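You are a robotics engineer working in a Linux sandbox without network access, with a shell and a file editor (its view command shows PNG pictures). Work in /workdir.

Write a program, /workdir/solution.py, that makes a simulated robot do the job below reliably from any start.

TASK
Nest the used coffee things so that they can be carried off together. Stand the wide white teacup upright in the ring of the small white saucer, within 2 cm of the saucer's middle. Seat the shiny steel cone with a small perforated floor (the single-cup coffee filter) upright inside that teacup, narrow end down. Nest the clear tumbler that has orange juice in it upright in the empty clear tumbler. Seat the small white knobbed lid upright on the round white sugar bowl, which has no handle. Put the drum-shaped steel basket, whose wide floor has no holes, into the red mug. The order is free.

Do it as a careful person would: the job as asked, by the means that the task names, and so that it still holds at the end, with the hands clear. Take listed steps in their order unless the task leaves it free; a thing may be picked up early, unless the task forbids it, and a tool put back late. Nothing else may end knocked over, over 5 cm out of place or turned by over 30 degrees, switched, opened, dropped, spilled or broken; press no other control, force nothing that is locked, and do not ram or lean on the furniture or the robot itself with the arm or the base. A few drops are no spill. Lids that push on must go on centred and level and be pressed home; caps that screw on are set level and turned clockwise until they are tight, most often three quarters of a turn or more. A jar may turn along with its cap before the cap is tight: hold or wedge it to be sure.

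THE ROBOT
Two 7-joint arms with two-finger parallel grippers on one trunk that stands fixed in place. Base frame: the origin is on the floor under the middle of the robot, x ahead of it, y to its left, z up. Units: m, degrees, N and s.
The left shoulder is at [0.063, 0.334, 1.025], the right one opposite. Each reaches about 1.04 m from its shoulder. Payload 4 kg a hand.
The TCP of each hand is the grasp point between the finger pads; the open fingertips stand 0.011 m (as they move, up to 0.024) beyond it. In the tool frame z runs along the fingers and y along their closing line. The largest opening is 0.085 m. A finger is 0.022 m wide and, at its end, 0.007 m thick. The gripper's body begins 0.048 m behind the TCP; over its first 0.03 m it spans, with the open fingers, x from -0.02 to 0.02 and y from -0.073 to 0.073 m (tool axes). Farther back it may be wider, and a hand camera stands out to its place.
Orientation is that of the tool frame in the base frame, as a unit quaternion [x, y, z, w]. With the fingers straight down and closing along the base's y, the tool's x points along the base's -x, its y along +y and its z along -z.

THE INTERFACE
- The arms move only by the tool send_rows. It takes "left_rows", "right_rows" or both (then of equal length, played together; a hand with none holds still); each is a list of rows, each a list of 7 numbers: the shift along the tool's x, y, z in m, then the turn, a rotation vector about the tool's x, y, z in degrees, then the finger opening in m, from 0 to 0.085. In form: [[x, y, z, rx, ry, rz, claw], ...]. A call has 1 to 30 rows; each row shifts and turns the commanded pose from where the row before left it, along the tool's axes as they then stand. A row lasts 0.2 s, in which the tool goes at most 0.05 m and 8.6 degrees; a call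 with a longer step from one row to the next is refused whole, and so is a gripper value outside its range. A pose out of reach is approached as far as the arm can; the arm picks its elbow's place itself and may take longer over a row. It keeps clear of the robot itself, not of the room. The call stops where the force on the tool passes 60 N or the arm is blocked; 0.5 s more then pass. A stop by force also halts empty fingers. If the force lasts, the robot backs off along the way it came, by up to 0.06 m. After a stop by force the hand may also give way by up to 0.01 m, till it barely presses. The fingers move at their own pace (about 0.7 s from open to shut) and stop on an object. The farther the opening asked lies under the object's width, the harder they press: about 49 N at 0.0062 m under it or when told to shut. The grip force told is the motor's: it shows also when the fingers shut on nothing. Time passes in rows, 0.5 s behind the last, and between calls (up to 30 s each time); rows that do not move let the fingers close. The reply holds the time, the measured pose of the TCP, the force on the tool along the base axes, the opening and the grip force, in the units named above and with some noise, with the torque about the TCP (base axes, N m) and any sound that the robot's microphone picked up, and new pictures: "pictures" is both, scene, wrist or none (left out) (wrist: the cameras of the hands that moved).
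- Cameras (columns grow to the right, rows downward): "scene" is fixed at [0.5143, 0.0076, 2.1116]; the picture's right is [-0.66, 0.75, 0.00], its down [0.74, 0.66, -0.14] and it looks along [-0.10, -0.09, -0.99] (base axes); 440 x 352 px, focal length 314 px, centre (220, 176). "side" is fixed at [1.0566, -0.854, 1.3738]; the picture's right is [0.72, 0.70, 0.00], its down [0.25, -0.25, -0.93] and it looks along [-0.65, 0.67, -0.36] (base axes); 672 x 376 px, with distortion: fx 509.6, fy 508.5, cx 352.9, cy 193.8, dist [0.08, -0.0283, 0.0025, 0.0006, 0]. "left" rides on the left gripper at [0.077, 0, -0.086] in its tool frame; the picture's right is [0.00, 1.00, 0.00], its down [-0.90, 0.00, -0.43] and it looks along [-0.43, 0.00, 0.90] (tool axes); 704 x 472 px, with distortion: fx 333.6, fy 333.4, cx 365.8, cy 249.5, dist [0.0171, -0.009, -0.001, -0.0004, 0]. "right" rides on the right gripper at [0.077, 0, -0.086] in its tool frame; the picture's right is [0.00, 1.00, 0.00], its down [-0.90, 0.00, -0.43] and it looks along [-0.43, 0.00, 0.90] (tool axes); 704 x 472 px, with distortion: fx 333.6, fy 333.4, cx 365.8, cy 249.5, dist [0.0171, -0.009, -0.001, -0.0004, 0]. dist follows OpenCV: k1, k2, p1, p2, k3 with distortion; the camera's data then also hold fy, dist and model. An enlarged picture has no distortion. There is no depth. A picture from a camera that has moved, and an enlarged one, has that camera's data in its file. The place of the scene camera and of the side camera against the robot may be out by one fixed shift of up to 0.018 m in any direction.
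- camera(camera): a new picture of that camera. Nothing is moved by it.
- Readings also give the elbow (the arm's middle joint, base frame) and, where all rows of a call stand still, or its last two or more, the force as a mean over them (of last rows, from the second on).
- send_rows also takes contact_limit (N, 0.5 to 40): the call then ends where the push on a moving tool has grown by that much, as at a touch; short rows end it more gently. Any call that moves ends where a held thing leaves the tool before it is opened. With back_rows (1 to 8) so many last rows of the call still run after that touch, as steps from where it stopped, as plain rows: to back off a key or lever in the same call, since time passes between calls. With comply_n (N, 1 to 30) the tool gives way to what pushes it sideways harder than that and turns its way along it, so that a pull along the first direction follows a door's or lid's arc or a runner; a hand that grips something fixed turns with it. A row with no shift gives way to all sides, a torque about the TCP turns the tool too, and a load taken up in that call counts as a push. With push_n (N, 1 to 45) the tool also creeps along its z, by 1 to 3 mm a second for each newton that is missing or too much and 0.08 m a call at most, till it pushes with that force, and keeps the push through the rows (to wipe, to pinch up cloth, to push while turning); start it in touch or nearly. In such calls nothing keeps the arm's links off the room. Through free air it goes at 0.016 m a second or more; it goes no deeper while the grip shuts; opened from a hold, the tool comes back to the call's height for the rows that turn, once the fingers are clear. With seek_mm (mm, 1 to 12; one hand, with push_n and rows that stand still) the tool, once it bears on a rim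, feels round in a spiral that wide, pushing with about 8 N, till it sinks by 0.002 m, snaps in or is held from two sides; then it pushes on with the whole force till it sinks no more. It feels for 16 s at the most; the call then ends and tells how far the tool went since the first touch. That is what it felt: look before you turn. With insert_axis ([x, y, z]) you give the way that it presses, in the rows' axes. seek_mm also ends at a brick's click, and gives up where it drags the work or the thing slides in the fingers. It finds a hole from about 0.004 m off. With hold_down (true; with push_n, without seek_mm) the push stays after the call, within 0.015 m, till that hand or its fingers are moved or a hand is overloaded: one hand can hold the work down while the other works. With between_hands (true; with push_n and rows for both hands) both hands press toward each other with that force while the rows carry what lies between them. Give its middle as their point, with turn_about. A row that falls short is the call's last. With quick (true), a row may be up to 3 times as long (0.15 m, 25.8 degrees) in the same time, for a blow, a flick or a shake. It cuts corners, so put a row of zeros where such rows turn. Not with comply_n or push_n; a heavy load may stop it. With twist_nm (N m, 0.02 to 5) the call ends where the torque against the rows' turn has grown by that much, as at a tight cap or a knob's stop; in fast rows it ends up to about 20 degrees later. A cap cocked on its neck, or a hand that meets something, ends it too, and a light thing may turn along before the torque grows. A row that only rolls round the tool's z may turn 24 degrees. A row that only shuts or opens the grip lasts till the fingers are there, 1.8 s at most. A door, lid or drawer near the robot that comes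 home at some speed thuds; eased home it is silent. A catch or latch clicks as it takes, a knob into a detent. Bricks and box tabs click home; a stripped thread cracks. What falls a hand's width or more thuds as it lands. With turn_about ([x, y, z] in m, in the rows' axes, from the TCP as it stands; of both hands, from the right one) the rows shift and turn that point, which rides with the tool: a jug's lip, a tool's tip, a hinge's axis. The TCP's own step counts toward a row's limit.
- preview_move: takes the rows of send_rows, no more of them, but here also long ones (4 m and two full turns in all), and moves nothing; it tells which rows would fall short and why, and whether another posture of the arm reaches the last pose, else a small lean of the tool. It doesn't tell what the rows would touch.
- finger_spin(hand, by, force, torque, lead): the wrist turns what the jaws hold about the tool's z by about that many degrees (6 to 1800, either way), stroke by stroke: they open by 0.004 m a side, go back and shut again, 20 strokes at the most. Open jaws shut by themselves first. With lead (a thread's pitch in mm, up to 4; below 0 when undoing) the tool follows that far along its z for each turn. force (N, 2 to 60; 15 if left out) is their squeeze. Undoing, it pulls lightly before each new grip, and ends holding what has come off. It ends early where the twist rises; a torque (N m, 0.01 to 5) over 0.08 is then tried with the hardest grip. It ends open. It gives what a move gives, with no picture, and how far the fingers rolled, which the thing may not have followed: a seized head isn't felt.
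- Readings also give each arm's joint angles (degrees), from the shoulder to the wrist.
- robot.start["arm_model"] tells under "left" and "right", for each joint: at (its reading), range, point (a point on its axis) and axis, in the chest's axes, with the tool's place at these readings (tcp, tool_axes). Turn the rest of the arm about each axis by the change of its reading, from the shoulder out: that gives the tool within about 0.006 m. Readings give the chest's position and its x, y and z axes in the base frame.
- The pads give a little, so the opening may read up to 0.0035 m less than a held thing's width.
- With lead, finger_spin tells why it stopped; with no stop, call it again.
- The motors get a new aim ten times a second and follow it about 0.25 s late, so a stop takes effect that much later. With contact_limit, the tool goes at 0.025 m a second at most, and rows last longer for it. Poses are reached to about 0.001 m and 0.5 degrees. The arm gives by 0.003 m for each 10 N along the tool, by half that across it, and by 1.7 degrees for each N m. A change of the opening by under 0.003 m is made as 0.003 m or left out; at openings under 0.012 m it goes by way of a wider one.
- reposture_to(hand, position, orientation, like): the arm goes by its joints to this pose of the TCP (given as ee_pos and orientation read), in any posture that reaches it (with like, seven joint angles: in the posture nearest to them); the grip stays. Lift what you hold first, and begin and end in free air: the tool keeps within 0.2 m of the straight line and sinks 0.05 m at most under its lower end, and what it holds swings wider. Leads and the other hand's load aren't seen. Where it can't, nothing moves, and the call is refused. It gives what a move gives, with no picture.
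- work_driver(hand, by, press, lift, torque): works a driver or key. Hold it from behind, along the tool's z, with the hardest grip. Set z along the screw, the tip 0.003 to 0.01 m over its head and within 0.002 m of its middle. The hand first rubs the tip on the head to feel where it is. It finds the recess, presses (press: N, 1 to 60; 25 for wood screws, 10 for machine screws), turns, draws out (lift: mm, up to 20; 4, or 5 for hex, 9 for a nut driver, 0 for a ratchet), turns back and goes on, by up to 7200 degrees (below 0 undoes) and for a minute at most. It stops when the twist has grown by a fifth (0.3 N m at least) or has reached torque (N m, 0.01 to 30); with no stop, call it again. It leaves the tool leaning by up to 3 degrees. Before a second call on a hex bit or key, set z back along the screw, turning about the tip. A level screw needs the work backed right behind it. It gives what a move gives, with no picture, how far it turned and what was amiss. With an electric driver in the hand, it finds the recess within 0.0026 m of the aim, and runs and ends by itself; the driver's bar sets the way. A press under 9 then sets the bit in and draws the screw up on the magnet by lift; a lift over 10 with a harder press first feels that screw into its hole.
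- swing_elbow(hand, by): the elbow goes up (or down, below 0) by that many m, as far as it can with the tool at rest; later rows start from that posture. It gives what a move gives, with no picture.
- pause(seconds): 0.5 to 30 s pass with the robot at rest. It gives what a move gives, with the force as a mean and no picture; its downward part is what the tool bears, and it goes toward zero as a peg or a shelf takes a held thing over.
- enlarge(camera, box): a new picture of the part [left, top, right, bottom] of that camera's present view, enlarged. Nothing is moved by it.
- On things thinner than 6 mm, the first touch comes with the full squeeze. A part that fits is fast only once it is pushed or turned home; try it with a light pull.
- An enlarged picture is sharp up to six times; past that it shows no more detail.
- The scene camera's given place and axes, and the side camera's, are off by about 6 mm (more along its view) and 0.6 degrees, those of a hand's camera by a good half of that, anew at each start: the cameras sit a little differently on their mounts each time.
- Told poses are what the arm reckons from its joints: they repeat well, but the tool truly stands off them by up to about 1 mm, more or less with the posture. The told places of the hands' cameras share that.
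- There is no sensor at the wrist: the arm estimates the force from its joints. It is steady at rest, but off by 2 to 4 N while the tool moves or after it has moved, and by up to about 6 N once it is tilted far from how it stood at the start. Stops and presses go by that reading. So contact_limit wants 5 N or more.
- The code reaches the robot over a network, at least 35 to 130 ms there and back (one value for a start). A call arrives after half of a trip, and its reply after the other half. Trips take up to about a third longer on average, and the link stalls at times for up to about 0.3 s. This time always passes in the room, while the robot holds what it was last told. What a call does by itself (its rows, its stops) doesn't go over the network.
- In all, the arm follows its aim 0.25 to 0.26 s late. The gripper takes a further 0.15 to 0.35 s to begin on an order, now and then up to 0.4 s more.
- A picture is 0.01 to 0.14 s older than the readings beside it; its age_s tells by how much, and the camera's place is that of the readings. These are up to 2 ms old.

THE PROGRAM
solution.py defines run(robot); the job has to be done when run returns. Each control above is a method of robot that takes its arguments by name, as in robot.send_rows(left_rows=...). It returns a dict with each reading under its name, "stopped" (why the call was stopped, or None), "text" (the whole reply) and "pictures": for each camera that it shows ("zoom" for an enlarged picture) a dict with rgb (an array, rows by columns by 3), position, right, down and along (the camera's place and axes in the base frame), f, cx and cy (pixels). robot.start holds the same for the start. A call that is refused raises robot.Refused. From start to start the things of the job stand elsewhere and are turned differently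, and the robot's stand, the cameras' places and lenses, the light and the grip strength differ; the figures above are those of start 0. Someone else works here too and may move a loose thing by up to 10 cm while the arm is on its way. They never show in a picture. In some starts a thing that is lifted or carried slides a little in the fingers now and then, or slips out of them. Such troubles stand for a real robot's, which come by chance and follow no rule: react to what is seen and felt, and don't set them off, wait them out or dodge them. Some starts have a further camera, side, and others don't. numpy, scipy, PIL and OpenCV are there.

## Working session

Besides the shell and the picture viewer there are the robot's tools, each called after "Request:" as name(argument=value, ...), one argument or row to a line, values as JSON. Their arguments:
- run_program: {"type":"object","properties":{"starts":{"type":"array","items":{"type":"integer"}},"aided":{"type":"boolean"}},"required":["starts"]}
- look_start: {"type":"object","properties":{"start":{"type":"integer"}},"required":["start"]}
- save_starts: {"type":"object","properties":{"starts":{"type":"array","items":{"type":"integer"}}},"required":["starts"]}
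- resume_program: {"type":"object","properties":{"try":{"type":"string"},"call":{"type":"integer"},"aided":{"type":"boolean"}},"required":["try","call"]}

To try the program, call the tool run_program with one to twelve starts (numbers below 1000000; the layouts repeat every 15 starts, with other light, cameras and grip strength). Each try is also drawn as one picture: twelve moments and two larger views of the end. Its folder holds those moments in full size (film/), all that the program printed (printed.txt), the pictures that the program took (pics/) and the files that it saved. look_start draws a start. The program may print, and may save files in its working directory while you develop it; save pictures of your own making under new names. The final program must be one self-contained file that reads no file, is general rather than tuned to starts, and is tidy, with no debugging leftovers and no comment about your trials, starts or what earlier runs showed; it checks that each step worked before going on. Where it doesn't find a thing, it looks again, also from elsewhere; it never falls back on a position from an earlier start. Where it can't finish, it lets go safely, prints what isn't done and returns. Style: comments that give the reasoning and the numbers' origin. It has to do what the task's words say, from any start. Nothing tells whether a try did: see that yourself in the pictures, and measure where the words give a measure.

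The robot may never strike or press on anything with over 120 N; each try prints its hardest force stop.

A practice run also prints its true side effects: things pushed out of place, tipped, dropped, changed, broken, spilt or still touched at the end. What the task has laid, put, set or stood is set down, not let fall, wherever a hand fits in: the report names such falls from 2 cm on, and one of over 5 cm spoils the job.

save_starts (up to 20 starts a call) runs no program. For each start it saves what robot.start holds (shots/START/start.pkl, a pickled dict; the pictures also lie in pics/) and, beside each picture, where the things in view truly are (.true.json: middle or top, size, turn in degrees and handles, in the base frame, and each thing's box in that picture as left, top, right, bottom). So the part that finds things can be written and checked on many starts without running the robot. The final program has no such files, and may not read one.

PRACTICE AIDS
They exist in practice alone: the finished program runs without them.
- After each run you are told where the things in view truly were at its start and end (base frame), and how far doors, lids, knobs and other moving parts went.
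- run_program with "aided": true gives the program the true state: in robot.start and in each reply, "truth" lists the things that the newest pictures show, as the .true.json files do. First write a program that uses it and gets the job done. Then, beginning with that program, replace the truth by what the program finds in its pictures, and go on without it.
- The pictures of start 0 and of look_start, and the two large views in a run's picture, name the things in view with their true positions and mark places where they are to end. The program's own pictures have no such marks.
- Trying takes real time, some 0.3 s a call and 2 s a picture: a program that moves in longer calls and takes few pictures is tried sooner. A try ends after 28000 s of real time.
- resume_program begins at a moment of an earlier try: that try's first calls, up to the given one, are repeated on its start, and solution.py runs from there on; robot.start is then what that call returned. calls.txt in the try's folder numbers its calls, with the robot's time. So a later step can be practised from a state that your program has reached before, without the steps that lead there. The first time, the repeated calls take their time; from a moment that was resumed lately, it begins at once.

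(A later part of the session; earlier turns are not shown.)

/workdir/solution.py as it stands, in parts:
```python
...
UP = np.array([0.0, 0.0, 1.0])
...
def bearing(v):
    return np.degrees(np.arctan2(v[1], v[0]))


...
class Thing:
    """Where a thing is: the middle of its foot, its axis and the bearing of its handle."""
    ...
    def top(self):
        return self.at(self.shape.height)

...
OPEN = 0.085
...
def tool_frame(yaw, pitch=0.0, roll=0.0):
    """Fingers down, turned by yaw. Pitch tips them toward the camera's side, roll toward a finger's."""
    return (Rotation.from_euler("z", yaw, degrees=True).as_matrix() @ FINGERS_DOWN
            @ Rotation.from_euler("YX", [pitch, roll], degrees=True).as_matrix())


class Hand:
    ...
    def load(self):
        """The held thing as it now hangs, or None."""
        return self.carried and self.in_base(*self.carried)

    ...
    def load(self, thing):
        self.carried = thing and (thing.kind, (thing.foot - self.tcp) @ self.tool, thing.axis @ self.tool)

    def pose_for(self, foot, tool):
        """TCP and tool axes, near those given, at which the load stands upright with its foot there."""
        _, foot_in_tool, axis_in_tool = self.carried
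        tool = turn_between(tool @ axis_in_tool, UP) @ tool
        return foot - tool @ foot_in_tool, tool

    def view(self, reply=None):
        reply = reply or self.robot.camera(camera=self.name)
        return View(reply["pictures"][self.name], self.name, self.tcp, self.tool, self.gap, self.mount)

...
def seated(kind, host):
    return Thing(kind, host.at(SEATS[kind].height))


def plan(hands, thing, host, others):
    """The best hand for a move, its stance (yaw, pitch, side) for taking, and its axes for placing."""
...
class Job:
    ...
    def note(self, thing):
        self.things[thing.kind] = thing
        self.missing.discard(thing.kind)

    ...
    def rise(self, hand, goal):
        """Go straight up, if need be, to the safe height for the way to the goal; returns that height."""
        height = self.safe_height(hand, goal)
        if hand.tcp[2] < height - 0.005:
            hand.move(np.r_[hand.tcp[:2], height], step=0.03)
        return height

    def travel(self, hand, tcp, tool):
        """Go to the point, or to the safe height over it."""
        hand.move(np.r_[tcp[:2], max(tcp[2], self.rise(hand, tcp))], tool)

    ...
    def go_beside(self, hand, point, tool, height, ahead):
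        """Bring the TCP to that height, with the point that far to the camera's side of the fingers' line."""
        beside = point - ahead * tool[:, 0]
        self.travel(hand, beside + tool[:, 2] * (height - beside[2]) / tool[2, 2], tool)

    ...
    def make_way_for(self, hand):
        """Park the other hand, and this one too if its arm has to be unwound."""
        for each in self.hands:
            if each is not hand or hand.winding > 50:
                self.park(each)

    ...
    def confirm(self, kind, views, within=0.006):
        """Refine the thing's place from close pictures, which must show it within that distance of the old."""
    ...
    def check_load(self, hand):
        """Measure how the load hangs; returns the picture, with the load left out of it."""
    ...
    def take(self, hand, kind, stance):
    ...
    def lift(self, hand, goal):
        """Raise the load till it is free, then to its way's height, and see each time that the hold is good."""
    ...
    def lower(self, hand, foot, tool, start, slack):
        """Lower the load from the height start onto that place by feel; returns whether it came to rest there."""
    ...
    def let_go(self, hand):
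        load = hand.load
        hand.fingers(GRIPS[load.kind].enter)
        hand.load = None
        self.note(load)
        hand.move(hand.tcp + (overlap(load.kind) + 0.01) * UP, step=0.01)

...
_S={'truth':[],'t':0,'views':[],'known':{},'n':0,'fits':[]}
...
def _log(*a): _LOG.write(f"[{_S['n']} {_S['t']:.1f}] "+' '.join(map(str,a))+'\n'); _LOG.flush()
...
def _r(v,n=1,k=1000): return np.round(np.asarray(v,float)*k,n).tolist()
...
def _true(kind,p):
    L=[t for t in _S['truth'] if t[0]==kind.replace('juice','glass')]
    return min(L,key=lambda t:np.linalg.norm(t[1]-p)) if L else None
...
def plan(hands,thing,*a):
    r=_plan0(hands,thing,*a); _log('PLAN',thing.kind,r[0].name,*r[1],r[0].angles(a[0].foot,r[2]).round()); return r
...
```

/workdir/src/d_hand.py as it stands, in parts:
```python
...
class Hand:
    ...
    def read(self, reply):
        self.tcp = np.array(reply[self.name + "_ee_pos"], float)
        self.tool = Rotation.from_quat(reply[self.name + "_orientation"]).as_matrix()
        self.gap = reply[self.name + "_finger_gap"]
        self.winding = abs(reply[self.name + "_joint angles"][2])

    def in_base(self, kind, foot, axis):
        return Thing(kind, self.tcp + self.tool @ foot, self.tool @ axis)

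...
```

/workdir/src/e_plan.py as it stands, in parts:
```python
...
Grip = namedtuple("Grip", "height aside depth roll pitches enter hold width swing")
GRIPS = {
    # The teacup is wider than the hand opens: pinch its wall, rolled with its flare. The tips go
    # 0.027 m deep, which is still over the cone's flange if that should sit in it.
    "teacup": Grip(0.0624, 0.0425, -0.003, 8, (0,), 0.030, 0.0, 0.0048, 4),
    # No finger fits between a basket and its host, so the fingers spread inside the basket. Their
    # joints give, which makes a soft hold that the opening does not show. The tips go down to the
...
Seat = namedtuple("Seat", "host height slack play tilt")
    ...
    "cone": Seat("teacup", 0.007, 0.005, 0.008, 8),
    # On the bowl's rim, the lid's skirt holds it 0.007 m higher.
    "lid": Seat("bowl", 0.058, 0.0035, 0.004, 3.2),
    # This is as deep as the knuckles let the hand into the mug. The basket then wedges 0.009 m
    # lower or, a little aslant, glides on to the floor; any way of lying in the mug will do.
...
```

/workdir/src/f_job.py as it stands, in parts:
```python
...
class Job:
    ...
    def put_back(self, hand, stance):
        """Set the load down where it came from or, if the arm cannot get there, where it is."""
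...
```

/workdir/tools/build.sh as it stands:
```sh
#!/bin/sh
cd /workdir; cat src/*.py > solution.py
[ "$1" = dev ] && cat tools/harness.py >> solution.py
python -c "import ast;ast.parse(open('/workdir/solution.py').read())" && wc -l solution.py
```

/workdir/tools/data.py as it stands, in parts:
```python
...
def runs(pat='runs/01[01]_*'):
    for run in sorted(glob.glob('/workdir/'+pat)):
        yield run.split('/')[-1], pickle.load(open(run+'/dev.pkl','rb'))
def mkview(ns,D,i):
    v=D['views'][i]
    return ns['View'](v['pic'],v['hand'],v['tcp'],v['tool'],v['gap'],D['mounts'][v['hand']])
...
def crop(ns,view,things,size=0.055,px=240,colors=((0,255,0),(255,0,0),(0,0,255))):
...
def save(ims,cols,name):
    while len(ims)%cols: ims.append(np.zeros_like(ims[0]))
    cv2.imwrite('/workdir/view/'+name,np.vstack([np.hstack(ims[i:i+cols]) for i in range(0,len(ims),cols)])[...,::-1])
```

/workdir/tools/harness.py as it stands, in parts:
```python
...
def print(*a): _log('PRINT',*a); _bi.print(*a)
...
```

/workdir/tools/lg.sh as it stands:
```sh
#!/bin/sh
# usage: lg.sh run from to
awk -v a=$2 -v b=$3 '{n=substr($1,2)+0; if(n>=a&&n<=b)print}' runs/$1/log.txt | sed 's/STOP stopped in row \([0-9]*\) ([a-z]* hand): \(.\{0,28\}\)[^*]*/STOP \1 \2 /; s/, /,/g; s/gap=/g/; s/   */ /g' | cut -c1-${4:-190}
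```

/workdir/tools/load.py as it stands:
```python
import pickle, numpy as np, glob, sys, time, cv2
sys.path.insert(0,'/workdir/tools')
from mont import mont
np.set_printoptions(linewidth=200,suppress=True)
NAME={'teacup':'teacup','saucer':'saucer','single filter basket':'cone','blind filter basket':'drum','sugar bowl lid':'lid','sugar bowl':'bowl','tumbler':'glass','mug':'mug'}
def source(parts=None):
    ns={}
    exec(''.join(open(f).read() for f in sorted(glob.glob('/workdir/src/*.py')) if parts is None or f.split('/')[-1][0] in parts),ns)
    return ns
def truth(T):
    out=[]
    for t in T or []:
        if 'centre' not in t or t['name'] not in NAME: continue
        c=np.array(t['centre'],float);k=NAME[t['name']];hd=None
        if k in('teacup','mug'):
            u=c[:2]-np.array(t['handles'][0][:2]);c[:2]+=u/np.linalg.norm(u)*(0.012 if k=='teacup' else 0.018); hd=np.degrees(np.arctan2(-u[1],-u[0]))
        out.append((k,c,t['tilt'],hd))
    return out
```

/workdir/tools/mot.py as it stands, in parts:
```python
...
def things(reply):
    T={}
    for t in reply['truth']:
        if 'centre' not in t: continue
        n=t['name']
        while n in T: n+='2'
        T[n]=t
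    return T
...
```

```bash
cd /workdir; grep -hE 'LOWER lid' runs/01[45]_*/log.txt runs/021_*/log.txt | awk '{printf "%s ",$NF}' | tr -d ']'; echo; cat > /tmp/lid1.py <<'E'
import sys; sys.path.insert(0,'/workdir/tools')
from data import *
ns=source(); R=[]; ims=[]
for pat in('runs/01[45]_*','runs/021_*'):
  for name,D in runs(pat):
    for f in D['fits']:
        if f['who']=='inspect' and f['kind']=='lid':
            R.append([(f['foot'][2]-f['foot0'][2])*1000,np.degrees(np.arccos(f['axis'][2])),np.linalg.norm((f['foot']-f['foot0'])[:2])*1000,f['score'],f['true_tilt']])
            if name=='021_start72' and f['views'][0] in(38,59,77):
                for i in f['views']:
                    v=mkview(ns,D,i); ims.append(crop(ns,v,[ns['Thing']('lid',f['foot'],f['axis'])],px=400,colors=[(255,0,0)]))
R=np.array(R); print(len(R)); 
for k,n in enumerate(('dz','tilt','off','score','true')): print(n,np.percentile(R[:,k],[0,10,50,90,95,100]).round(2))
save(ims[0::2]+ims[1::2],3,'lid72.png')
E
python /tmp/lid1.py
```

```text
0.3 0.4 0.8 0.3 0.1 0.5 0.5 -0.9 0.0 0.0 0.5 0.7 1.8 1.0 1.0 0.8 1.0 0.2 -0.0 -0.2 0.7 0.7 -0.0 0.5 0.6 0.3 1.3 0.1 1.9 0.0 -1.1 -0.9 0.1 
68
dz [-3.39 -1.24 -0.06  2.1   2.66  3.79]
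tilt [0.23 0.74 1.06 1.77 3.03 4.29]
off [0.07 0.35 0.84 1.49 1.65 2.52]
score [0.63 0.66 0.71 0.75 0.77 0.79]
true [0. 0. 0. 0. 0. 0.]
```

View /workdir/view/lid72.png

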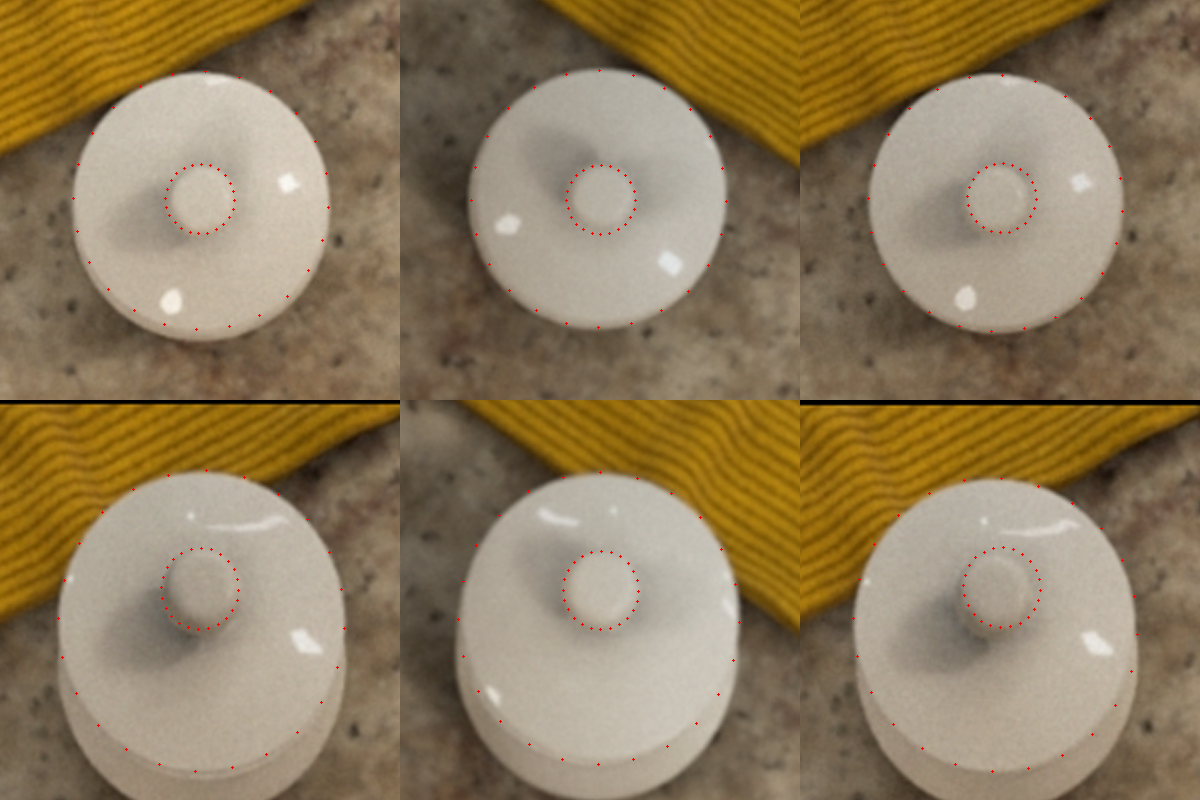

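```bash
cd /workdir; cat > tools/exp_lid.py <<'E'

def _run0(robot):
    job=Job(robot); job.counter=COUNTER
    for h in job.hands: h.mount=np.array(MOUNTS[h.name])
    robot.camera(camera='scene')
    for k,c,_,_ in _S['truth']:
        if k in('lid','bowl'): job.note(Thing(k,np.r_[c[:2],COUNTER]))
    hand,stance,tool=plan(job.hands,job.things['lid'],job.things['bowl'],[]); job.make_way_for(hand)
    _S['sets']=[]
    for off in ((0,0),(0.003,0),(0,-0.003),(-0.0045,0.002)):
        off=np.r_[off,0]
        job.take(hand,'lid',stance); top=job.things['bowl'].top; job.lift(hand,top)
        job.go_beside(hand, top, tool, hand.pose_for(top + 0.015 * UP, tool)[0][2], 0.072)
        host=job.confirm('bowl',[job.check_load(hand)])
        job.travel(hand,*hand.pose_for(host.top+off,tool)); job.lower(hand,seated('lid',host).foot+off,tool,host.top[2]+0.007,0.0035); job.let_go(hand)
        t=_true('lid',host.top); _log('TRIAL',off,_r(t[1]-host.foot),t[2]); top=seated('lid',host).top; hand.gap_asked=OPEN; idx={}
        for turn,h,ahead in VIEWS:
            tl=tool_frame(bearing(top-hand.shoulder)+180+turn,20); job.go_beside(hand,top,tl,top[2]+h,ahead); idx[turn,h,ahead]=hand.view().idx
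        _S['fits'].append(dict(who='set',idx=idx,host=host.foot,true=t))
        lid=job.things['lid']; job.note(Thing('lid',t[1]-0.018*UP)); job.rise(hand,hand.tcp)
VIEWS=[(0,0.11,0.01),(0,0.11,0.08),(0,0.05,0.10),(0,0.05,0.06),(0,0.05,0.03),(60,0.05,0.10),(60,0.11,0.08),(-60,0.11,0.08),(-60,0.05,0.10)]
E
cat > tools/mkexp.sh <<'E'
#!/bin/sh
# usage: mkexp.sh tail.py run
cd /workdir; tools/build.sh dev; cat $1 >> solution.py
python -c "
import pickle;D=pickle.load(open('runs/$2/dev.pkl','rb'));print('MOUNTS=',{k:v.tolist() for k,v in D['mounts'].items()},';COUNTER=',float(D['counter']))" >> solution.py
E
chmod +x tools/mkexp.sh; tools/mkexp.sh tools/exp_lid.py 021_start72
```

```text
1131 solution.py
```

Request:
resume_program(
  try="021_start72",
  call=91,
  aided=true,
)

```text
start 72: the program ran to its end; ended at 247 s after 80 calls; force stops 0; side effects: none; picture: runs/022_start72/film.png
truly, at the start (base frame, m): teacup middle [0.613, 0.372, 0.941], turned -90.0 degrees; saucer middle [0.737, 0.223, 0.92], turned -91.0 degrees; single filter basket middle [0.502, 0.141, 0.923], turned 131.0 degrees; teacup top [0.613, 0.384, 0.917], turned -90.0 degrees; sugar bowl lid middle [0.559, 0.0, 0.928], turned -111.0 degrees; sugar bowl middle [0.672, 0.018, 0.942], turned -179.0 degrees; tumbler middle [0.52, -0.138, 0.956], turned -127.0 degrees; tumbler middle [0.655, -0.394, 0.956], turned 166.0 degrees; blind filter basket middle [0.673, -0.151, 0.922], turned -80.0 degrees; mug middle [0.494, -0.415, 0.957], turned -173.0 degrees
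truly, at the end (base frame, m): teacup middle [0.738, 0.211, 0.947], turned -87.0 degrees; saucer middle [0.737, 0.223, 0.92], turned -91.0 degrees; single filter basket middle [0.739, 0.224, 0.936], turned 130.0 degrees; teacup top [0.738, 0.223, 0.923], turned -87.0 degrees; sugar bowl lid middle [0.674, 0.019, 0.991], turned -109.0 degrees; sugar bowl middle [0.672, 0.018, 0.942], turned -178.0 degrees; tumbler middle [0.52, -0.138, 0.956], turned -127.0 degrees; tumbler middle [0.655, -0.394, 0.956], turned 166.0 degrees; blind filter basket middle [0.673, -0.151, 0.922], turned -80.0 degrees; mug middle [0.494, -0.415, 0.957], turned -173.0 degrees; yellow microfibre cloth middle [0.823, -0.025, 0.915], its own corners [[0.732, 0.129, 0.916], [0.723, -0.164, 0.925], [0.917, -0.18, 0.914], [0.924, 0.123, 0.913]], 98% lying open; portafilter middle [0.977, 0.018, 1.086], turned -105.0 degrees; drip tray middle [1.002, 0.0, 0.939], turned -90.0 degrees; one-cup button middle [0.957, 0.017, 1.202], slid to -0.0 (shut 0.0, open 0.002); power button middle [0.957, 0.051, 1.202], slid to -0.0 (shut 0.0, open 0.002); two-cup button middle [0.957, -0.017, 1.202], slid to -0.0 (shut 0.0, open 0.002)
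truly, parts that move: power button slides from 0 (shut) to 2 (open) mm: -0 at the start, -0 to -0 on the way, -0 at the end; one-cup button slides from 0 (shut) to 2 (open) mm: -0 at the start, -0 to -0 on the way, -0 at the end; two-cup button slides from 0 (shut) to 2 (open) mm: -0 at the start, -0 to -0 on the way, -0 at the end; hot water button slides from 0 (shut) to 2 (open) mm: -0 at the start, -0 to -0 on the way, -0 at the end; grind size dial turns from 0 (shut) to 120 (open) degrees: 60 at the start, 60 to 60 on the way, 60 at the end; steam knob turns from 0 (shut) to 90 (open) degrees: 0 at the start, 0 to 0 on the way, 0 at the end; kitchen scale tare button slides from 0 (shut) to 2 (open) mm: -0 at the start, -0 to -0 on the way, -0 at the end; top drawer slides from 0 (shut) to 475 (open) mm: 0 at the start, 0 to 0 on the way, 0 at the end
ion.py", line 1143, in _run0
    job.take(hand,'lid',stance); top=job.things['bowl'].top; job.lift(hand,top)
    ~~~~~~~~^^^^^^^^^^^^^^^^^^^
  File "solution.py", line 917, in take
    tcp, tool = grip_pose(self.confirm(kind, [hand.view()], within), *stance)
                          ~~~~~~~~~~~~^^^^^^^^^^^^^^^^^^^^^^^^^^^^^
  File "solution.py", line 856, in confirm
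    self.doubt(kind, "is not where it was")
    ~~~~~~~~~~^^^^^^^^^^^^^^^^^^^^^^^^^^^^^
  File "solution.py", line 742, in doubt
    raise Setback(f"the {SHAPES[kind].label} {why}")
<run_path>.Setback: the lid is not where it was
```

```bash
cd /workdir; grep -E 'TRIAL|LOWER|fit confirm<take|check_load<_run0' runs/022_start72/log.txt | sed 's/, /,/g' | cut -c1-150; cat > /tmp/lid2.py <<'E'
import sys; sys.path.insert(0,'/workdir/tools')
from data import *
ns=source(); ims=[]
combos=[[(0,0.11,0.01),(0,0.11,0.08)],[(0,0.05,0.03),(0,0.05,0.10)],[(0,0.05,0.06),(0,0.05,0.10)],[(0,0.11,0.08),(60,0.11,0.08)],[(60,0.11,0.08),(-60,0.11,0.08)],[(60,0.05,0.10),(-60,0.05,0.10)],[(0,0.05,0.10),(60,0.05,0.10)],[(0,0.05,0.03),(60,0.05,0.10)]]
for name,D in runs(sys.argv[1]):
    for f in D['fits']:
        if f['who']!='set': continue
        goal=ns['seated']('lid',ns['Thing']('bowl',f['host'])); V={k:mkview(ns,D,i) for k,i in f['idx'].items()}
        s=f"true dz {(f['true'][1][2]-0.986)*1000:.0f} t{f['true'][2]} |"
        for c in combos:
            t,sc=ns['fit'](goal,[V[k] for k in c],0.003,0.003,5); s+=f" {(t.foot[2]-goal.foot[2])*1000:4.1f}/{t.tilt:.1f}/{sc:.2f}"
        print(s)
        ims+=[crop(ns,V[k],[goal],px=200,colors=[None]) for k in V][1:7]
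save(ims,6,'lid72b.png')
E
python /tmp/lid2.py 'runs/022_*'
```

```text
[3 172.0] fit confirm<take lid v[0] score 0.77 moved [1.0,-0.7,0.0] tilt 0.0 | err [1.0,-0.7,-0.3] true tilt 0
[5 173.4] fit confirm<take lid v[1] score 0.64 moved [-0.9,0.2,0.0] tilt 0.0 | err [0.1,-0.5,-0.3] true tilt 0
[14 182.3] fit check_load<_run0 lid v[4] score 0.61 moved [0.4,0.4,0.7] tilt 0.6 | err [0.1,-0.0,-0.3] true tilt 1
[17 187.4] LOWER lid _run0 True [-0.5,0.3,0.6]
[19 190.4] TRIAL [0 0 0] [-1.2,0.4,76.3] 0
[40 208.3] fit confirm<take lid v[14] score 0.60 moved [1.1,-1.1,0.0] tilt 0.0 | err [1.1,-1.1,0.0] true tilt 0
[42 209.7] fit confirm<take lid v[15] score 0.52 moved [-0.7,0.7,0.0] tilt 0.0 | err [0.4,-0.3,0.0] true tilt 0
[51 218.0] fit check_load<_run0 lid v[18] score 0.59 moved [0.5,0.0,-0.6] tilt 0.7 | err [0.7,-0.7,0.3] true tilt 1
[55 222.6] LOWER lid _run0 False [-0.2,1.4,6.6]
[57 225.8] TRIAL [0.003 0.    0.   ] [1.7,1.8,81.3] 8
[78 245.4] fit confirm<take lid v[29] score 0.44 moved [0.7,-1.3,0.0] tilt 0.0 | err [0.7,-1.3,0.0] true tilt 8
[80 246.7] fit confirm<take lid v[30] score 0.35 moved [-1.2,-0.4,0.0] tilt 0.0 | err [-0.5,-1.7,0.0] true tilt 8
true dz 0 t0 |  1.4/4.1/0.68 -0.0/0.8/0.67 -0.1/3.4/0.59 -1.6/0.8/0.69 -1.2/1.7/0.69 -0.7/1.7/0.57 -0.8/1.4/0.58 -0.3/1.0/0.70
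true dz 5 t8 |  3.4/7.6/0.69  4.1/7.3/0.67  3.7/9.2/0.67  3.4/10.0/0.70  4.2/8.1/0.66  3.6/6.8/0.60  3.5/6.7/0.63  3.9/7.4/0.68
```

View /workdir/view/lid72b.png

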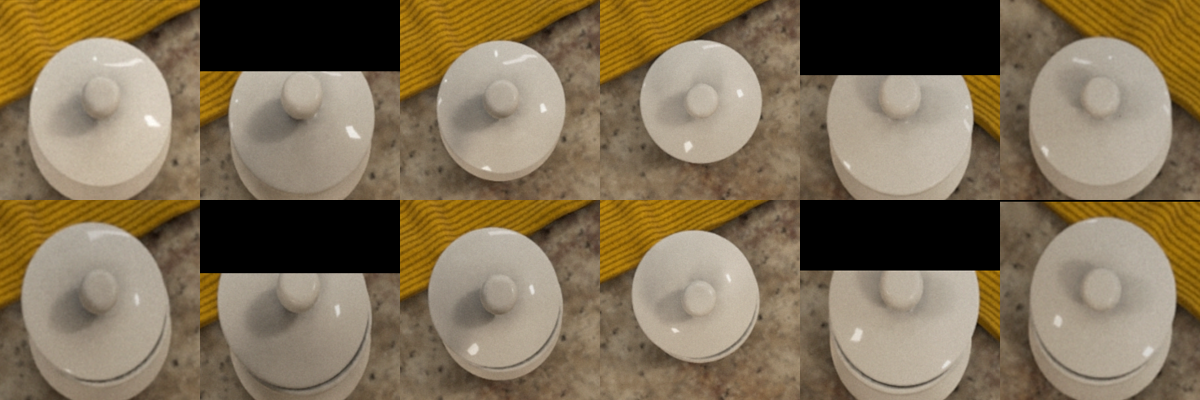

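```bash
cd /workdir; python - <<'E'
p='src/e_plan.py'; s=open(p).read()
old='''    # On the bowl's rim, the lid's skirt holds it 0.007 m higher.
    "lid": Seat("bowl", 0.058, 0.0035, 0.004, 3.2),
'''
new='''    # Caught on the bowl's rim, the lid's skirt holds it 0.007 m higher; let go, it leans by 8 degrees.
    "lid": Seat("bowl", 0.058, 0.0045, 0.004, 5.5),
'''
assert old in s; open(p,'w').write(s.replace(old,new))
E
cat > /tmp/hold.py <<'E'
import sys; sys.path.insert(0,'/workdir/tools')
from data import *
from collections import defaultdict
S=defaultdict(list)
for pat in('runs/01[45]_*','runs/021_*'):
  for name,D in runs(pat):
    cur=None
    for v in D['views']:
        if not v['carried']: cur=None; continue
        k,f,a=v['carried']; foot=v['tcp']+v['tool']@f
        if cur is None: cur=[name[-2:],f.copy(),0,0]; S[k].append(cur)
        h={'teacup':.031,'lid':.018,'cone':.013,'drum':.012,'juice':.046}[k]
        c=v['tcp']+v['tool']@cur[1]+[0,0,h]; T=[t for t in truth(v['truth']) if t[0]==k.replace('juice','glass')]
        if T:
            t=min(T,key=lambda t:np.linalg.norm(t[1]-c)); cur[2]=max(cur[2],(c[2]-t[1][2])*1000); cur[3]=max(cur[3],t[2])
for k,L in S.items(): print(k,len(L),'median drop',np.median([l[2] for l in L]).round(1),[(l[0],round(l[2]),l[3]) for l in L if l[2]>3 or l[3]>5])
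E
python /tmp/hold.py
```

```text
teacup 30 median drop 0.6 [('39', 6, 1), ('53', 4, 1), ('58', 5, 1)]
cone 30 median drop 0.0 []
lid 33 median drop 0.2 [('47', 5, 0), ('69', 3, 4), ('70', 8, 1), ('72', 4, 2)]
drum 30 median drop 0.6 [('35', 1, 12), ('37', 2, 14), ('39', 2, 12), ('42', 2, 14), ('54', 2, 11), ('57', 54, 14), ('59', 2, 14), ('62', 0, 14), ('63', 2, 14), ('65', 3, 15), ('70', 2, 9), ('71', 2, 13), ('72', 0, 11), ('73', 42, 14)]
juice 32 median drop 0.2 [('68', 19, 0), ('68', 15, 0)]
```

```bash
cd /workdir; cat > tools/exp_pinch.py <<'E'

GRIPS['juice']=Grip(0.092,0.0380,-0.010,3,(0,),0.030,0.0,0.0040,4)
def state():
    G=sorted([t for t in _S['truth'] if t[0]=='glass'],key=lambda t:t[1][2])
    return f"up z{G[1][1][2]*1000-1030:.0f} t{G[1][2]} d{_r((G[1][1]-G[0][1])[:2],0)} low t{G[0][2]} z{G[0][1][2]*1000-956:.0f}",G
def _run0(robot):
    job=Job(robot); hand=job.hands[1]; job.counter=COUNTER
    for h in job.hands: h.mount=np.array(MOUNTS[h.name])
    robot.camera(camera='scene')
    G=sorted([t for t in _S['truth'] if t[0]=='glass'],key=lambda t:t[1][1])
    job.note(Thing('glass',np.r_[G[0][1][:2],COUNTER])); job.note(Thing('juice',np.r_[G[1][1][:2],COUNTER]))
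    for i in range(25):
        _,stance,tool=plan([hand],job.things['juice'],job.things['glass'],[])
        try:
            job.take(hand,'juice',stance); top=job.things['glass'].top; job.lift(hand,top)
            job.go_beside(hand, top, tool, hand.pose_for(top + 0.015 * UP, tool)[0][2], 0.072)
            host=job.confirm('glass',[job.check_load(hand)],0.02)
            job.travel(hand,*hand.pose_for(host.top,tool))
            _log('TRIAL',i,state()[0],'gap',hand.gap,'slide',_r(hand.in_base(*hand.gripped).foot-hand.load.foot))
        except Setback as e: _log('TRIAL',i,e,state()[0])
        try:
            if hand.load: job.put_back(hand,stance)
        except Setback as e: _log('TRIAL back',i,e,state()[0])
        job.rise(hand,hand.tcp); G=sorted(state()[1],key=lambda t:t[1][1])
        if max(G[0][2],G[1][2])>20: return
        job.note(Thing('glass',np.r_[G[0][1][:2],COUNTER])); job.note(Thing('juice',np.r_[G[1][1][:2],COUNTER]))
E
tools/mkexp.sh tools/exp_pinch.py 015_start53
```

```text
1131 solution.py
```

Request:
resume_program(
  try="015_start53",
  call=129,
  aided=true,
)

```text
start 53: the program ran to its end; ended at 1021 s after 533 calls; force stops 0; side effects: none; picture: runs/023_start53/film.png
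truly, at the start (base frame, m): teacup middle [0.536, 0.519, 0.941], turned -90.0 degrees; saucer middle [0.58, 0.18, 0.92], turned -90.0 degrees; single filter basket middle [0.614, 0.041, 0.923], turned -49.0 degrees; teacup top [0.536, 0.531, 0.917], turned -90.0 degrees; sugar bowl lid middle [0.443, 0.032, 0.928], turned -89.0 degrees; sugar bowl middle [0.594, -0.123, 0.942], turned 4.0 degrees; tumbler middle [0.49, -0.188, 0.956], turned -179.0 degrees; tumbler middle [0.629, -0.404, 0.956], turned -150.0 degrees; blind filter basket middle [0.62, -0.239, 0.922], turned -3.0 degrees; mug middle [0.531, -0.555, 0.957], turned 33.0 degrees
truly, at the end (base frame, m): teacup middle [0.579, 0.17, 0.947], turned -103.0 degrees; saucer middle [0.58, 0.18, 0.92], turned -90.0 degrees; single filter basket middle [0.581, 0.181, 0.936], turned -49.0 degrees; teacup top [0.581, 0.182, 0.923], turned -103.0 degrees; sugar bowl lid middle [0.593, -0.123, 0.986], turned -89.0 degrees; sugar bowl middle [0.594, -0.123, 0.942], turned 4.0 degrees; tumbler middle [0.493, -0.18, 0.956], turned 169.0 degrees; tumbler middle [0.629, -0.404, 0.956], turned -150.0 degrees; blind filter basket middle [0.516, -0.565, 0.965], turned 27.0 degrees; mug middle [0.531, -0.555, 0.957], turned 33.0 degrees; yellow microfibre cloth middle [0.773, -0.075, 0.915], its own corners [[0.682, 0.079, 0.916], [0.673, -0.214, 0.925], [0.867, -0.23, 0.914], [0.874, 0.073, 0.913]], 98% lying open; grinder brush middle [0.677, 0.651, 0.92], turned -88.0 degrees
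truly, parts that move: steam wand turns from 0 (shut) to 38 (open) degrees: -0 at the start, -0 to -0 on the way, -0 at the end; steam knob turns from 0 (shut) to 90 (open) degrees: 0 at the start, 0 to 0 on the way, 0 at the end
```

```bash
cd /workdir; grep -E 'TRIAL|left the tool' runs/023_start53/log.txt | sed 's/, /,/g' | cut -c1-150; grep -E 'fit check_load<_run0' runs/023_start53/log.txt | sed 's/, /,/g' | cut -c1-140 | head -6
```

```text
[15 229.1] TRIAL 0 up z35 t0 d[0.0,-1.0] low t0 z0 gap 0.0053 slide [-0.2,0.0,3.6]
[36 260.1] TRIAL 1 up z34 t0 d[0.0,0.0] low t0 z0 gap 0.0053 slide [1.2,1.3,6.5]
[57 292.2] TRIAL 2 up z34 t0 d[0.0,-1.0] low t0 z0 gap 0.0053 slide [-0.5,-0.3,3.5]
[78 324.2] TRIAL 3 up z34 t0 d[0.0,1.0] low t0 z0 gap 0.0053 slide [0.0,-0.8,0.9]
[99 355.6] TRIAL 4 up z33 t0 d[1.0,0.0] low t0 z0 gap 0.0053 slide [-0.7,-1.7,0.8]
[120 387.7] TRIAL 5 up z34 t1 d[1.0,0.0] low t0 z0 gap 0.0056 slide [-0.7,0.0,2.7]
[141 419.4] TRIAL 6 up z33 t0 d[0.0,0.0] low t0 z0 gap 0.0053 slide [-0.5,-0.7,0.4]
[162 451.2] TRIAL 7 up z34 t0 d[0.0,1.0] low t0 z0 gap 0.0053 slide [-0.8,0.0,0.6]
[183 482.8] TRIAL 8 up z37 t1 d[1.0,1.0] low t0 z0 gap 0.005 slide [-0.1,-1.0,4.6]
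[204 514.1] TRIAL 9 up z34 t0 d[0.0,0.0] low t0 z0 gap 0.005 slide [-0.4,-0.8,0.7]
[226 548.8] TRIAL 10 up z34 t0 d[0.0,0.0] low t0 z0 gap 0.0043 slide [2.0,-0.5,7.6]
[248 581.7] TRIAL 11 up z34 t0 d[-1.0,0.0] low t0 z0 gap 0.0043 slide [-0.7,-1.1,6.2]
[269 614.2] TRIAL 12 up z33 t0 d[1.0,0.0] low t0 z0 gap 0.005 slide [1.0,-1.9,0.8]
[290 646.1] TRIAL 13 up z34 t0 d[0.0,0.0] low t0 z0 gap 0.005 slide [0.8,-0.8,0.2]
[311 679.3] TRIAL 14 up z35 t0 d[1.0,0.0] low t0 z0 gap 0.005 slide [1.5,-2.0,1.6]
[332 711.9] TRIAL 15 up z34 t0 d[0.0,1.0] low t0 z0 gap 0.005 slide [0.4,-0.5,0.3]
[354 744.4] TRIAL 16 up z33 t0 d[1.0,1.0] low t0 z0 gap 0.0043 slide [0.2,-1.3,7.4]
[376 777.8] TRIAL 17 up z34 t0 d[0.0,1.0] low t0 z0 gap 0.0043 slide [0.4,-0.6,3.2]
[397 810.0] TRIAL 18 up z33 t0 d[-1.0,-1.0] low t0 z0 gap 0.0043 slide [0.2,-0.4,3.7]
[418 842.7] TRIAL 19 up z34 t0 d[1.0,1.0] low t0 z0 gap 0.0043 slide [0.1,-1.0,1.2]
[439 876.2] TRIAL 20 up z34 t0 d[0.0,0.0] low t0 z0 gap 0.0043 slide [0.2,-1.3,1.1]
[461 909.5] TRIAL 21 up z33 t0 d[-1.0,1.0] low t0 z0 gap 0.0043 slide [1.2,-1.2,1.1]
[483 941.0] TRIAL 22 up z28 t0 d[1.0,0.0] low t0 z0 gap 0.0043 slide [-0.0,-1.3,7.5]
[505 973.5] TRIAL 23 up z33 t0 d[1.0,-1.0] low t0 z0 gap 0.0043 slide [0.7,-0.4,0.6]
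[526 1006.7] TRIAL 24 up z30 t0 d[0.0,0.0] low t0 z0 gap 0.0043 slide [0.1,-0.9,0.9]
[14 226.0] fit check_load<_run0 juice v[4] score 0.55 moved [0.6,-0.4,-3.6] tilt 0.5 | err [-0.9,-0.8,-0.4] true tilt 0
[35 257.7] fit check_load<_run0 juice v[11] score 0.55 moved [-0.3,-1.5,-6.5] tilt 1.0 | err [-0.4,-1.1,-0.2] true tilt 1
[56 289.1] fit check_load<_run0 juice v[18] score 0.56 moved [0.9,0.1,-3.5] tilt 0.6 | err [-0.4,-0.3,-0.5] true tilt 1
[77 321.7] fit check_load<_run0 juice v[25] score 0.57 moved [0.2,0.3,-0.9] tilt 0.8 | err [-0.1,-0.9,-0.9] true tilt 0
[98 353.2] fit check_load<_run0 juice v[32] score 0.54 moved [0.8,1.2,-0.8] tilt 0.1 | err [-0.5,-0.5,-0.2] true tilt 0
[119 385.2] fit check_load<_run0 juice v[39] score 0.56 moved [0.9,-0.3,-2.7] tilt 0.9 | err [-0.5,-1.3,-0.1] true tilt 1
```

```bash
cd /workdir; tools/mkexp.sh tools/exp_pinch.py 021_start68
```

```text
1131 solution.py
```

Request:
resume_program(
  try="021_start68",
  call=139,
  aided=true,
)

```text
start 68: the program ran to its end; ended at 1044 s after 532 calls; force stops 0; side effects: none; picture: runs/024_start68/film.png
truly, at the start (base frame, m): teacup middle [0.536, 0.519, 0.941], turned -90.0 degrees; saucer middle [0.58, 0.18, 0.92], turned -90.0 degrees; single filter basket middle [0.614, 0.041, 0.923], turned -49.0 degrees; teacup top [0.536, 0.531, 0.917], turned -90.0 degrees; sugar bowl lid middle [0.443, 0.032, 0.928], turned -89.0 degrees; sugar bowl middle [0.594, -0.123, 0.942], turned 4.0 degrees; tumbler middle [0.49, -0.188, 0.956], turned -179.0 degrees; tumbler middle [0.629, -0.404, 0.956], turned -150.0 degrees; blind filter basket middle [0.62, -0.239, 0.922], turned -3.0 degrees; mug middle [0.531, -0.555, 0.957], turned 33.0 degrees
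truly, at the end (base frame, m): teacup middle [0.577, 0.169, 0.947], turned -109.0 degrees; saucer middle [0.58, 0.18, 0.92], turned -90.0 degrees; single filter basket middle [0.58, 0.179, 0.936], turned -46.0 degrees; teacup top [0.581, 0.18, 0.923], turned -109.0 degrees; sugar bowl lid middle [0.594, -0.123, 0.986], turned -89.0 degrees; sugar bowl middle [0.594, -0.123, 0.942], turned 4.0 degrees; tumbler middle [0.492, -0.181, 0.956], turned 169.0 degrees; tumbler middle [0.629, -0.404, 0.956], turned -150.0 degrees; blind filter basket middle [0.519, -0.566, 0.935], turned 29.0 degrees; mug middle [0.531, -0.555, 0.957], turned 34.0 degrees; yellow microfibre cloth middle [0.773, -0.075, 0.915], its own corners [[0.682, 0.079, 0.916], [0.673, -0.214, 0.925], [0.867, -0.23, 0.914], [0.874, 0.073, 0.913]], 98% lying open; grinder brush middle [0.677, 0.651, 0.92], turned -88.0 degrees
truly, parts that move: grind size dial turns from 0 (shut) to 120 (open) degrees: 60 at the start, 60 to 60 on the way, 60 at the end; hot water button slides from 0 (shut) to 2 (open) mm: -0 at the start, -0 to -0 on the way, -0 at the end; steam knob turns from 0 (shut) to 90 (open) degrees: 0 at the start, 0 to 0 on the way, 0 at the end; top drawer slides from 0 (shut) to 475 (open) mm: 0 at the start, 0 to 0 on the way, 0 at the end; second drawer slides from 0 (shut) to 475 (open) mm: 0 at the start, 0 to 0 on the way, 0 at the end; base cupboard door turns from 0 (shut) to 108 (open) degrees: 0 at the start, 0 to 0 on the way, 0 at the end; steam wand turns from 0 (shut) to 38 (open) degrees: -0 at the start, -0 to -0 on the way, -0 at the end
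```

```bash
cd /workdir; cat > tools/cyc.sh <<'E'
#!/bin/sh
grep -E 'TRIAL' /workdir/runs/$1/log.txt | awk '/slide \[/{gsub(/]/,"");printf "%s ",$NF;next}{print "\n"$0}' | cut -c1-200; echo
E
chmod +x tools/cyc.sh; tools/cyc.sh 024_start68; grep -v "^GRIPS" tools/exp_pinch.py > tools/exp_outer.py; tools/mkexp.sh tools/exp_outer.py 021_start68
```

```text
2.5 2.1 0.3 0.8 0.3 0.5 0.3 -0.4 0.8 2.6 0.7 -0.4 -1.1 0.0 7.7 0.1 0.1 0.3 0.1 6.6 0.5 
[461 936.5] TRIAL 21 the tumbler with juice has slid too far in the fingers up z-70 t1 d[-134.0, 226.0] low t0 z0
6.6 0.7 -0.6 

1131 solution.py
```

Request:
resume_program(
  try="021_start68",
  call=139,
  aided=true,
)

```text
start 68: the program ran to its end; ended at 307 s after 56 calls; force stops 0; side effects: glass tipped; spilled 34 ml or g; glass was dropped, not set down; something was spilt; picture: runs/025_start68/film.png
truly, at the start (base frame, m): teacup middle [0.536, 0.519, 0.941], turned -90.0 degrees; saucer middle [0.58, 0.18, 0.92], turned -90.0 degrees; single filter basket middle [0.614, 0.041, 0.923], turned -49.0 degrees; teacup top [0.536, 0.531, 0.917], turned -90.0 degrees; sugar bowl lid middle [0.443, 0.032, 0.928], turned -89.0 degrees; sugar bowl middle [0.594, -0.123, 0.942], turned 4.0 degrees; tumbler middle [0.49, -0.188, 0.956], turned -179.0 degrees; tumbler middle [0.629, -0.404, 0.956], turned -150.0 degrees; blind filter basket middle [0.62, -0.239, 0.922], turned -3.0 degrees; mug middle [0.531, -0.555, 0.957], turned 33.0 degrees
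truly, at the end (base frame, m): teacup middle [0.577, 0.169, 0.947], turned -109.0 degrees; saucer middle [0.58, 0.18, 0.92], turned -90.0 degrees; single filter basket middle [0.58, 0.179, 0.936], turned -46.0 degrees; teacup top [0.581, 0.18, 0.923], turned -109.0 degrees; sugar bowl lid middle [0.594, -0.123, 0.986], turned -89.0 degrees; sugar bowl middle [0.594, -0.123, 0.942], turned 4.0 degrees; tumbler middle [0.413, -0.12, 0.948], turned -136.0 degrees; tumbler middle [0.629, -0.404, 0.956], turned -150.0 degrees; blind filter basket middle [0.519, -0.566, 0.935], turned 29.0 degrees; mug middle [0.531, -0.555, 0.957], turned 34.0 degrees; yellow microfibre cloth middle [0.773, -0.075, 0.915], its own corners [[0.682, 0.079, 0.916], [0.673, -0.214, 0.925], [0.867, -0.23, 0.914], [0.874, 0.073, 0.913]], 98% lying open; grinder brush middle [0.677, 0.651, 0.92], turned -88.0 degrees; hot water button middle [0.907, -0.101, 1.202], slid to -0.0 (shut 0.0, open 0.002)
truly, parts that move: hot water button slides from 0 (shut) to 2 (open) mm: -0 at the start, -0 to -0 on the way, -0 at the end; steam wand turns from 0 (shut) to 38 (open) degrees: -0 at the start, -0 to -0 on the way, -0 at the end; steam knob turns from 0 (shut) to 90 (open) degrees: 0 at the start, 0 to 0 on the way, 0 at the end
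```

```bash
cd /workdir; tools/cyc.sh 025_start68
```

```text
0.2 0.3 
[55 306.8] TRIAL 2 the right arm was stopped: stopped in row 5 (right hand): the held thing left the tool; the commanded pose is now the measured one up z-74 t0 d[211.0, -280.0] low t82 z-6

[56 306.8] TRIAL back 2 the tumbler with juice is no longer in the hand up z-74 t0 d[216.0, -283.0] low t88 z-8
```

```bash
cd /workdir; tools/lg.sh 024_start68 446 461 190 | sed 's/j=\[[^]]*\]//' | grep -v 'confirm<take\|move<take'; grep -h 'fingers<take' runs/02[34]_*/log.txt | grep -o 'gap=[0-9.]*' | sort | uniq -c; grep -hE 'fit confirm<take juice' runs/02[34]_*/log.txt | awk 'NR%2==0{print $8}' | sort -n | sed -n '1p;25p;$p'; grep -hE 'fit check_load' runs/02[34]_*/log.txt | awk '{print $8}' | sort -n | sed -n '1p;10p;100p;$p'
```

```text
[446 917.9] r move<travel n=10 p=[0.4855,-0.1425,1.1005] g0.0043 gf=39.8 F=[-2.7,0.1,-1.6]  *glass [0.495,-0.178,1.059] tilt 0 foot 1.013
[447 917.9] fit check_load<put_back juice v[148] score 0.57 moved [-0.6,1.2,-3.9] tilt 0.3 | err [-0.2,0.4,1.1] true tilt 0
[448 921.1] r move<lower n=7 p=[0.4852,-0.1436,1.0162] g0.0043 gf=40.3 F=[-2.3,1.2,-1.3]  *glass [0.494,-0.18,0.968] tilt 0 foot 0.922
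[449 923.5] r feel<lower n=14 p=[0.4851,-0.1433,1.0045] g0.0043 gf=40.6 F=[-2.6,1.4,-0.6]  STOP 9 the force on the tool change *glass [0.494,-0.18,0.956] tilt 0 foot 
[450 923.5] fit check_load<lower juice v[149] score 0.62 moved [-0.1,0.9,-10.9] tilt 0.4 | err [0.8,0.2,1.1] true tilt 0
[450 923.5] LOWER juice put_back True [0.2,-1.4,1.2]
[451 926.2] r fingers<let_go n=3 p=[0.4851,-0.1433,1.0045] g0.0301 gf=0.1 F=[-2.9,1.2,1.3]  
[452 927.8] r move<let_go n=5 p=[0.4843,-0.1433,1.0486] g0.0301 gf=0.1 F=[-2.2,0.2,-0.5]  
[452 927.8] PLAN juice right 195 0 1 [180. 0. -3.]
[453 928.6] r move<travel n=1 p=[0.486,-0.1426,1.0816] g0.0301 gf=0.0 F=[-2.3,-0.1,1.3]  
[458 933.2] r feel<take n=10 p=[0.4848,-0.1425,0.9915] g0.0301 gf=0.0 F=[-1.3,0.3,2.6]  
[459 935.2] r fingers<take n=3 p=[0.4848,-0.1428,0.9919] g0.0043 gf=40.4 F=[-1.6,0.9,2.3]  
[460 936.5] r move<lift n=4 p=[0.485,-0.1429,1.01] g0.0043 gf=39.3 F=[-1.4,0.3,-2.3]  *glass [0.494,-0.179,0.959] tilt 1 foot 0.912
[461 936.5] fit check_load<lift juice v[152] score 0.61 moved [-0.6,-0.3,-13.7] tilt 1.6 | err [-1.1,-1.4,0.1] true tilt 1
[461 936.5] TRIAL 21 the tumbler with juice has slid too far in the fingers up z-70 t1 d[-134.0,226.0] low t0 z0
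     29 gap=0.0043
      4 gap=0.0049
      6 gap=0.005
      1 gap=0.0052
      7 gap=0.0053
      3 gap=0.0056
0.63
0.66
0.69
0.47
0.50
0.55
0.63
```

```bash
cd /workdir; cat > /tmp/p.py <<'E'
import sys; sys.path.insert(0,'/workdir/tools')
from data import *
for name,D in runs('runs/024_*'):
    ims=[cv2.resize(D['views'][i]['pic']['rgb'],(528,354),interpolation=cv2.INTER_AREA) for i in (1,4)]
save(ims,2,'pinch.png')
E
python /tmp/p.py
```

```text
(no output)
```

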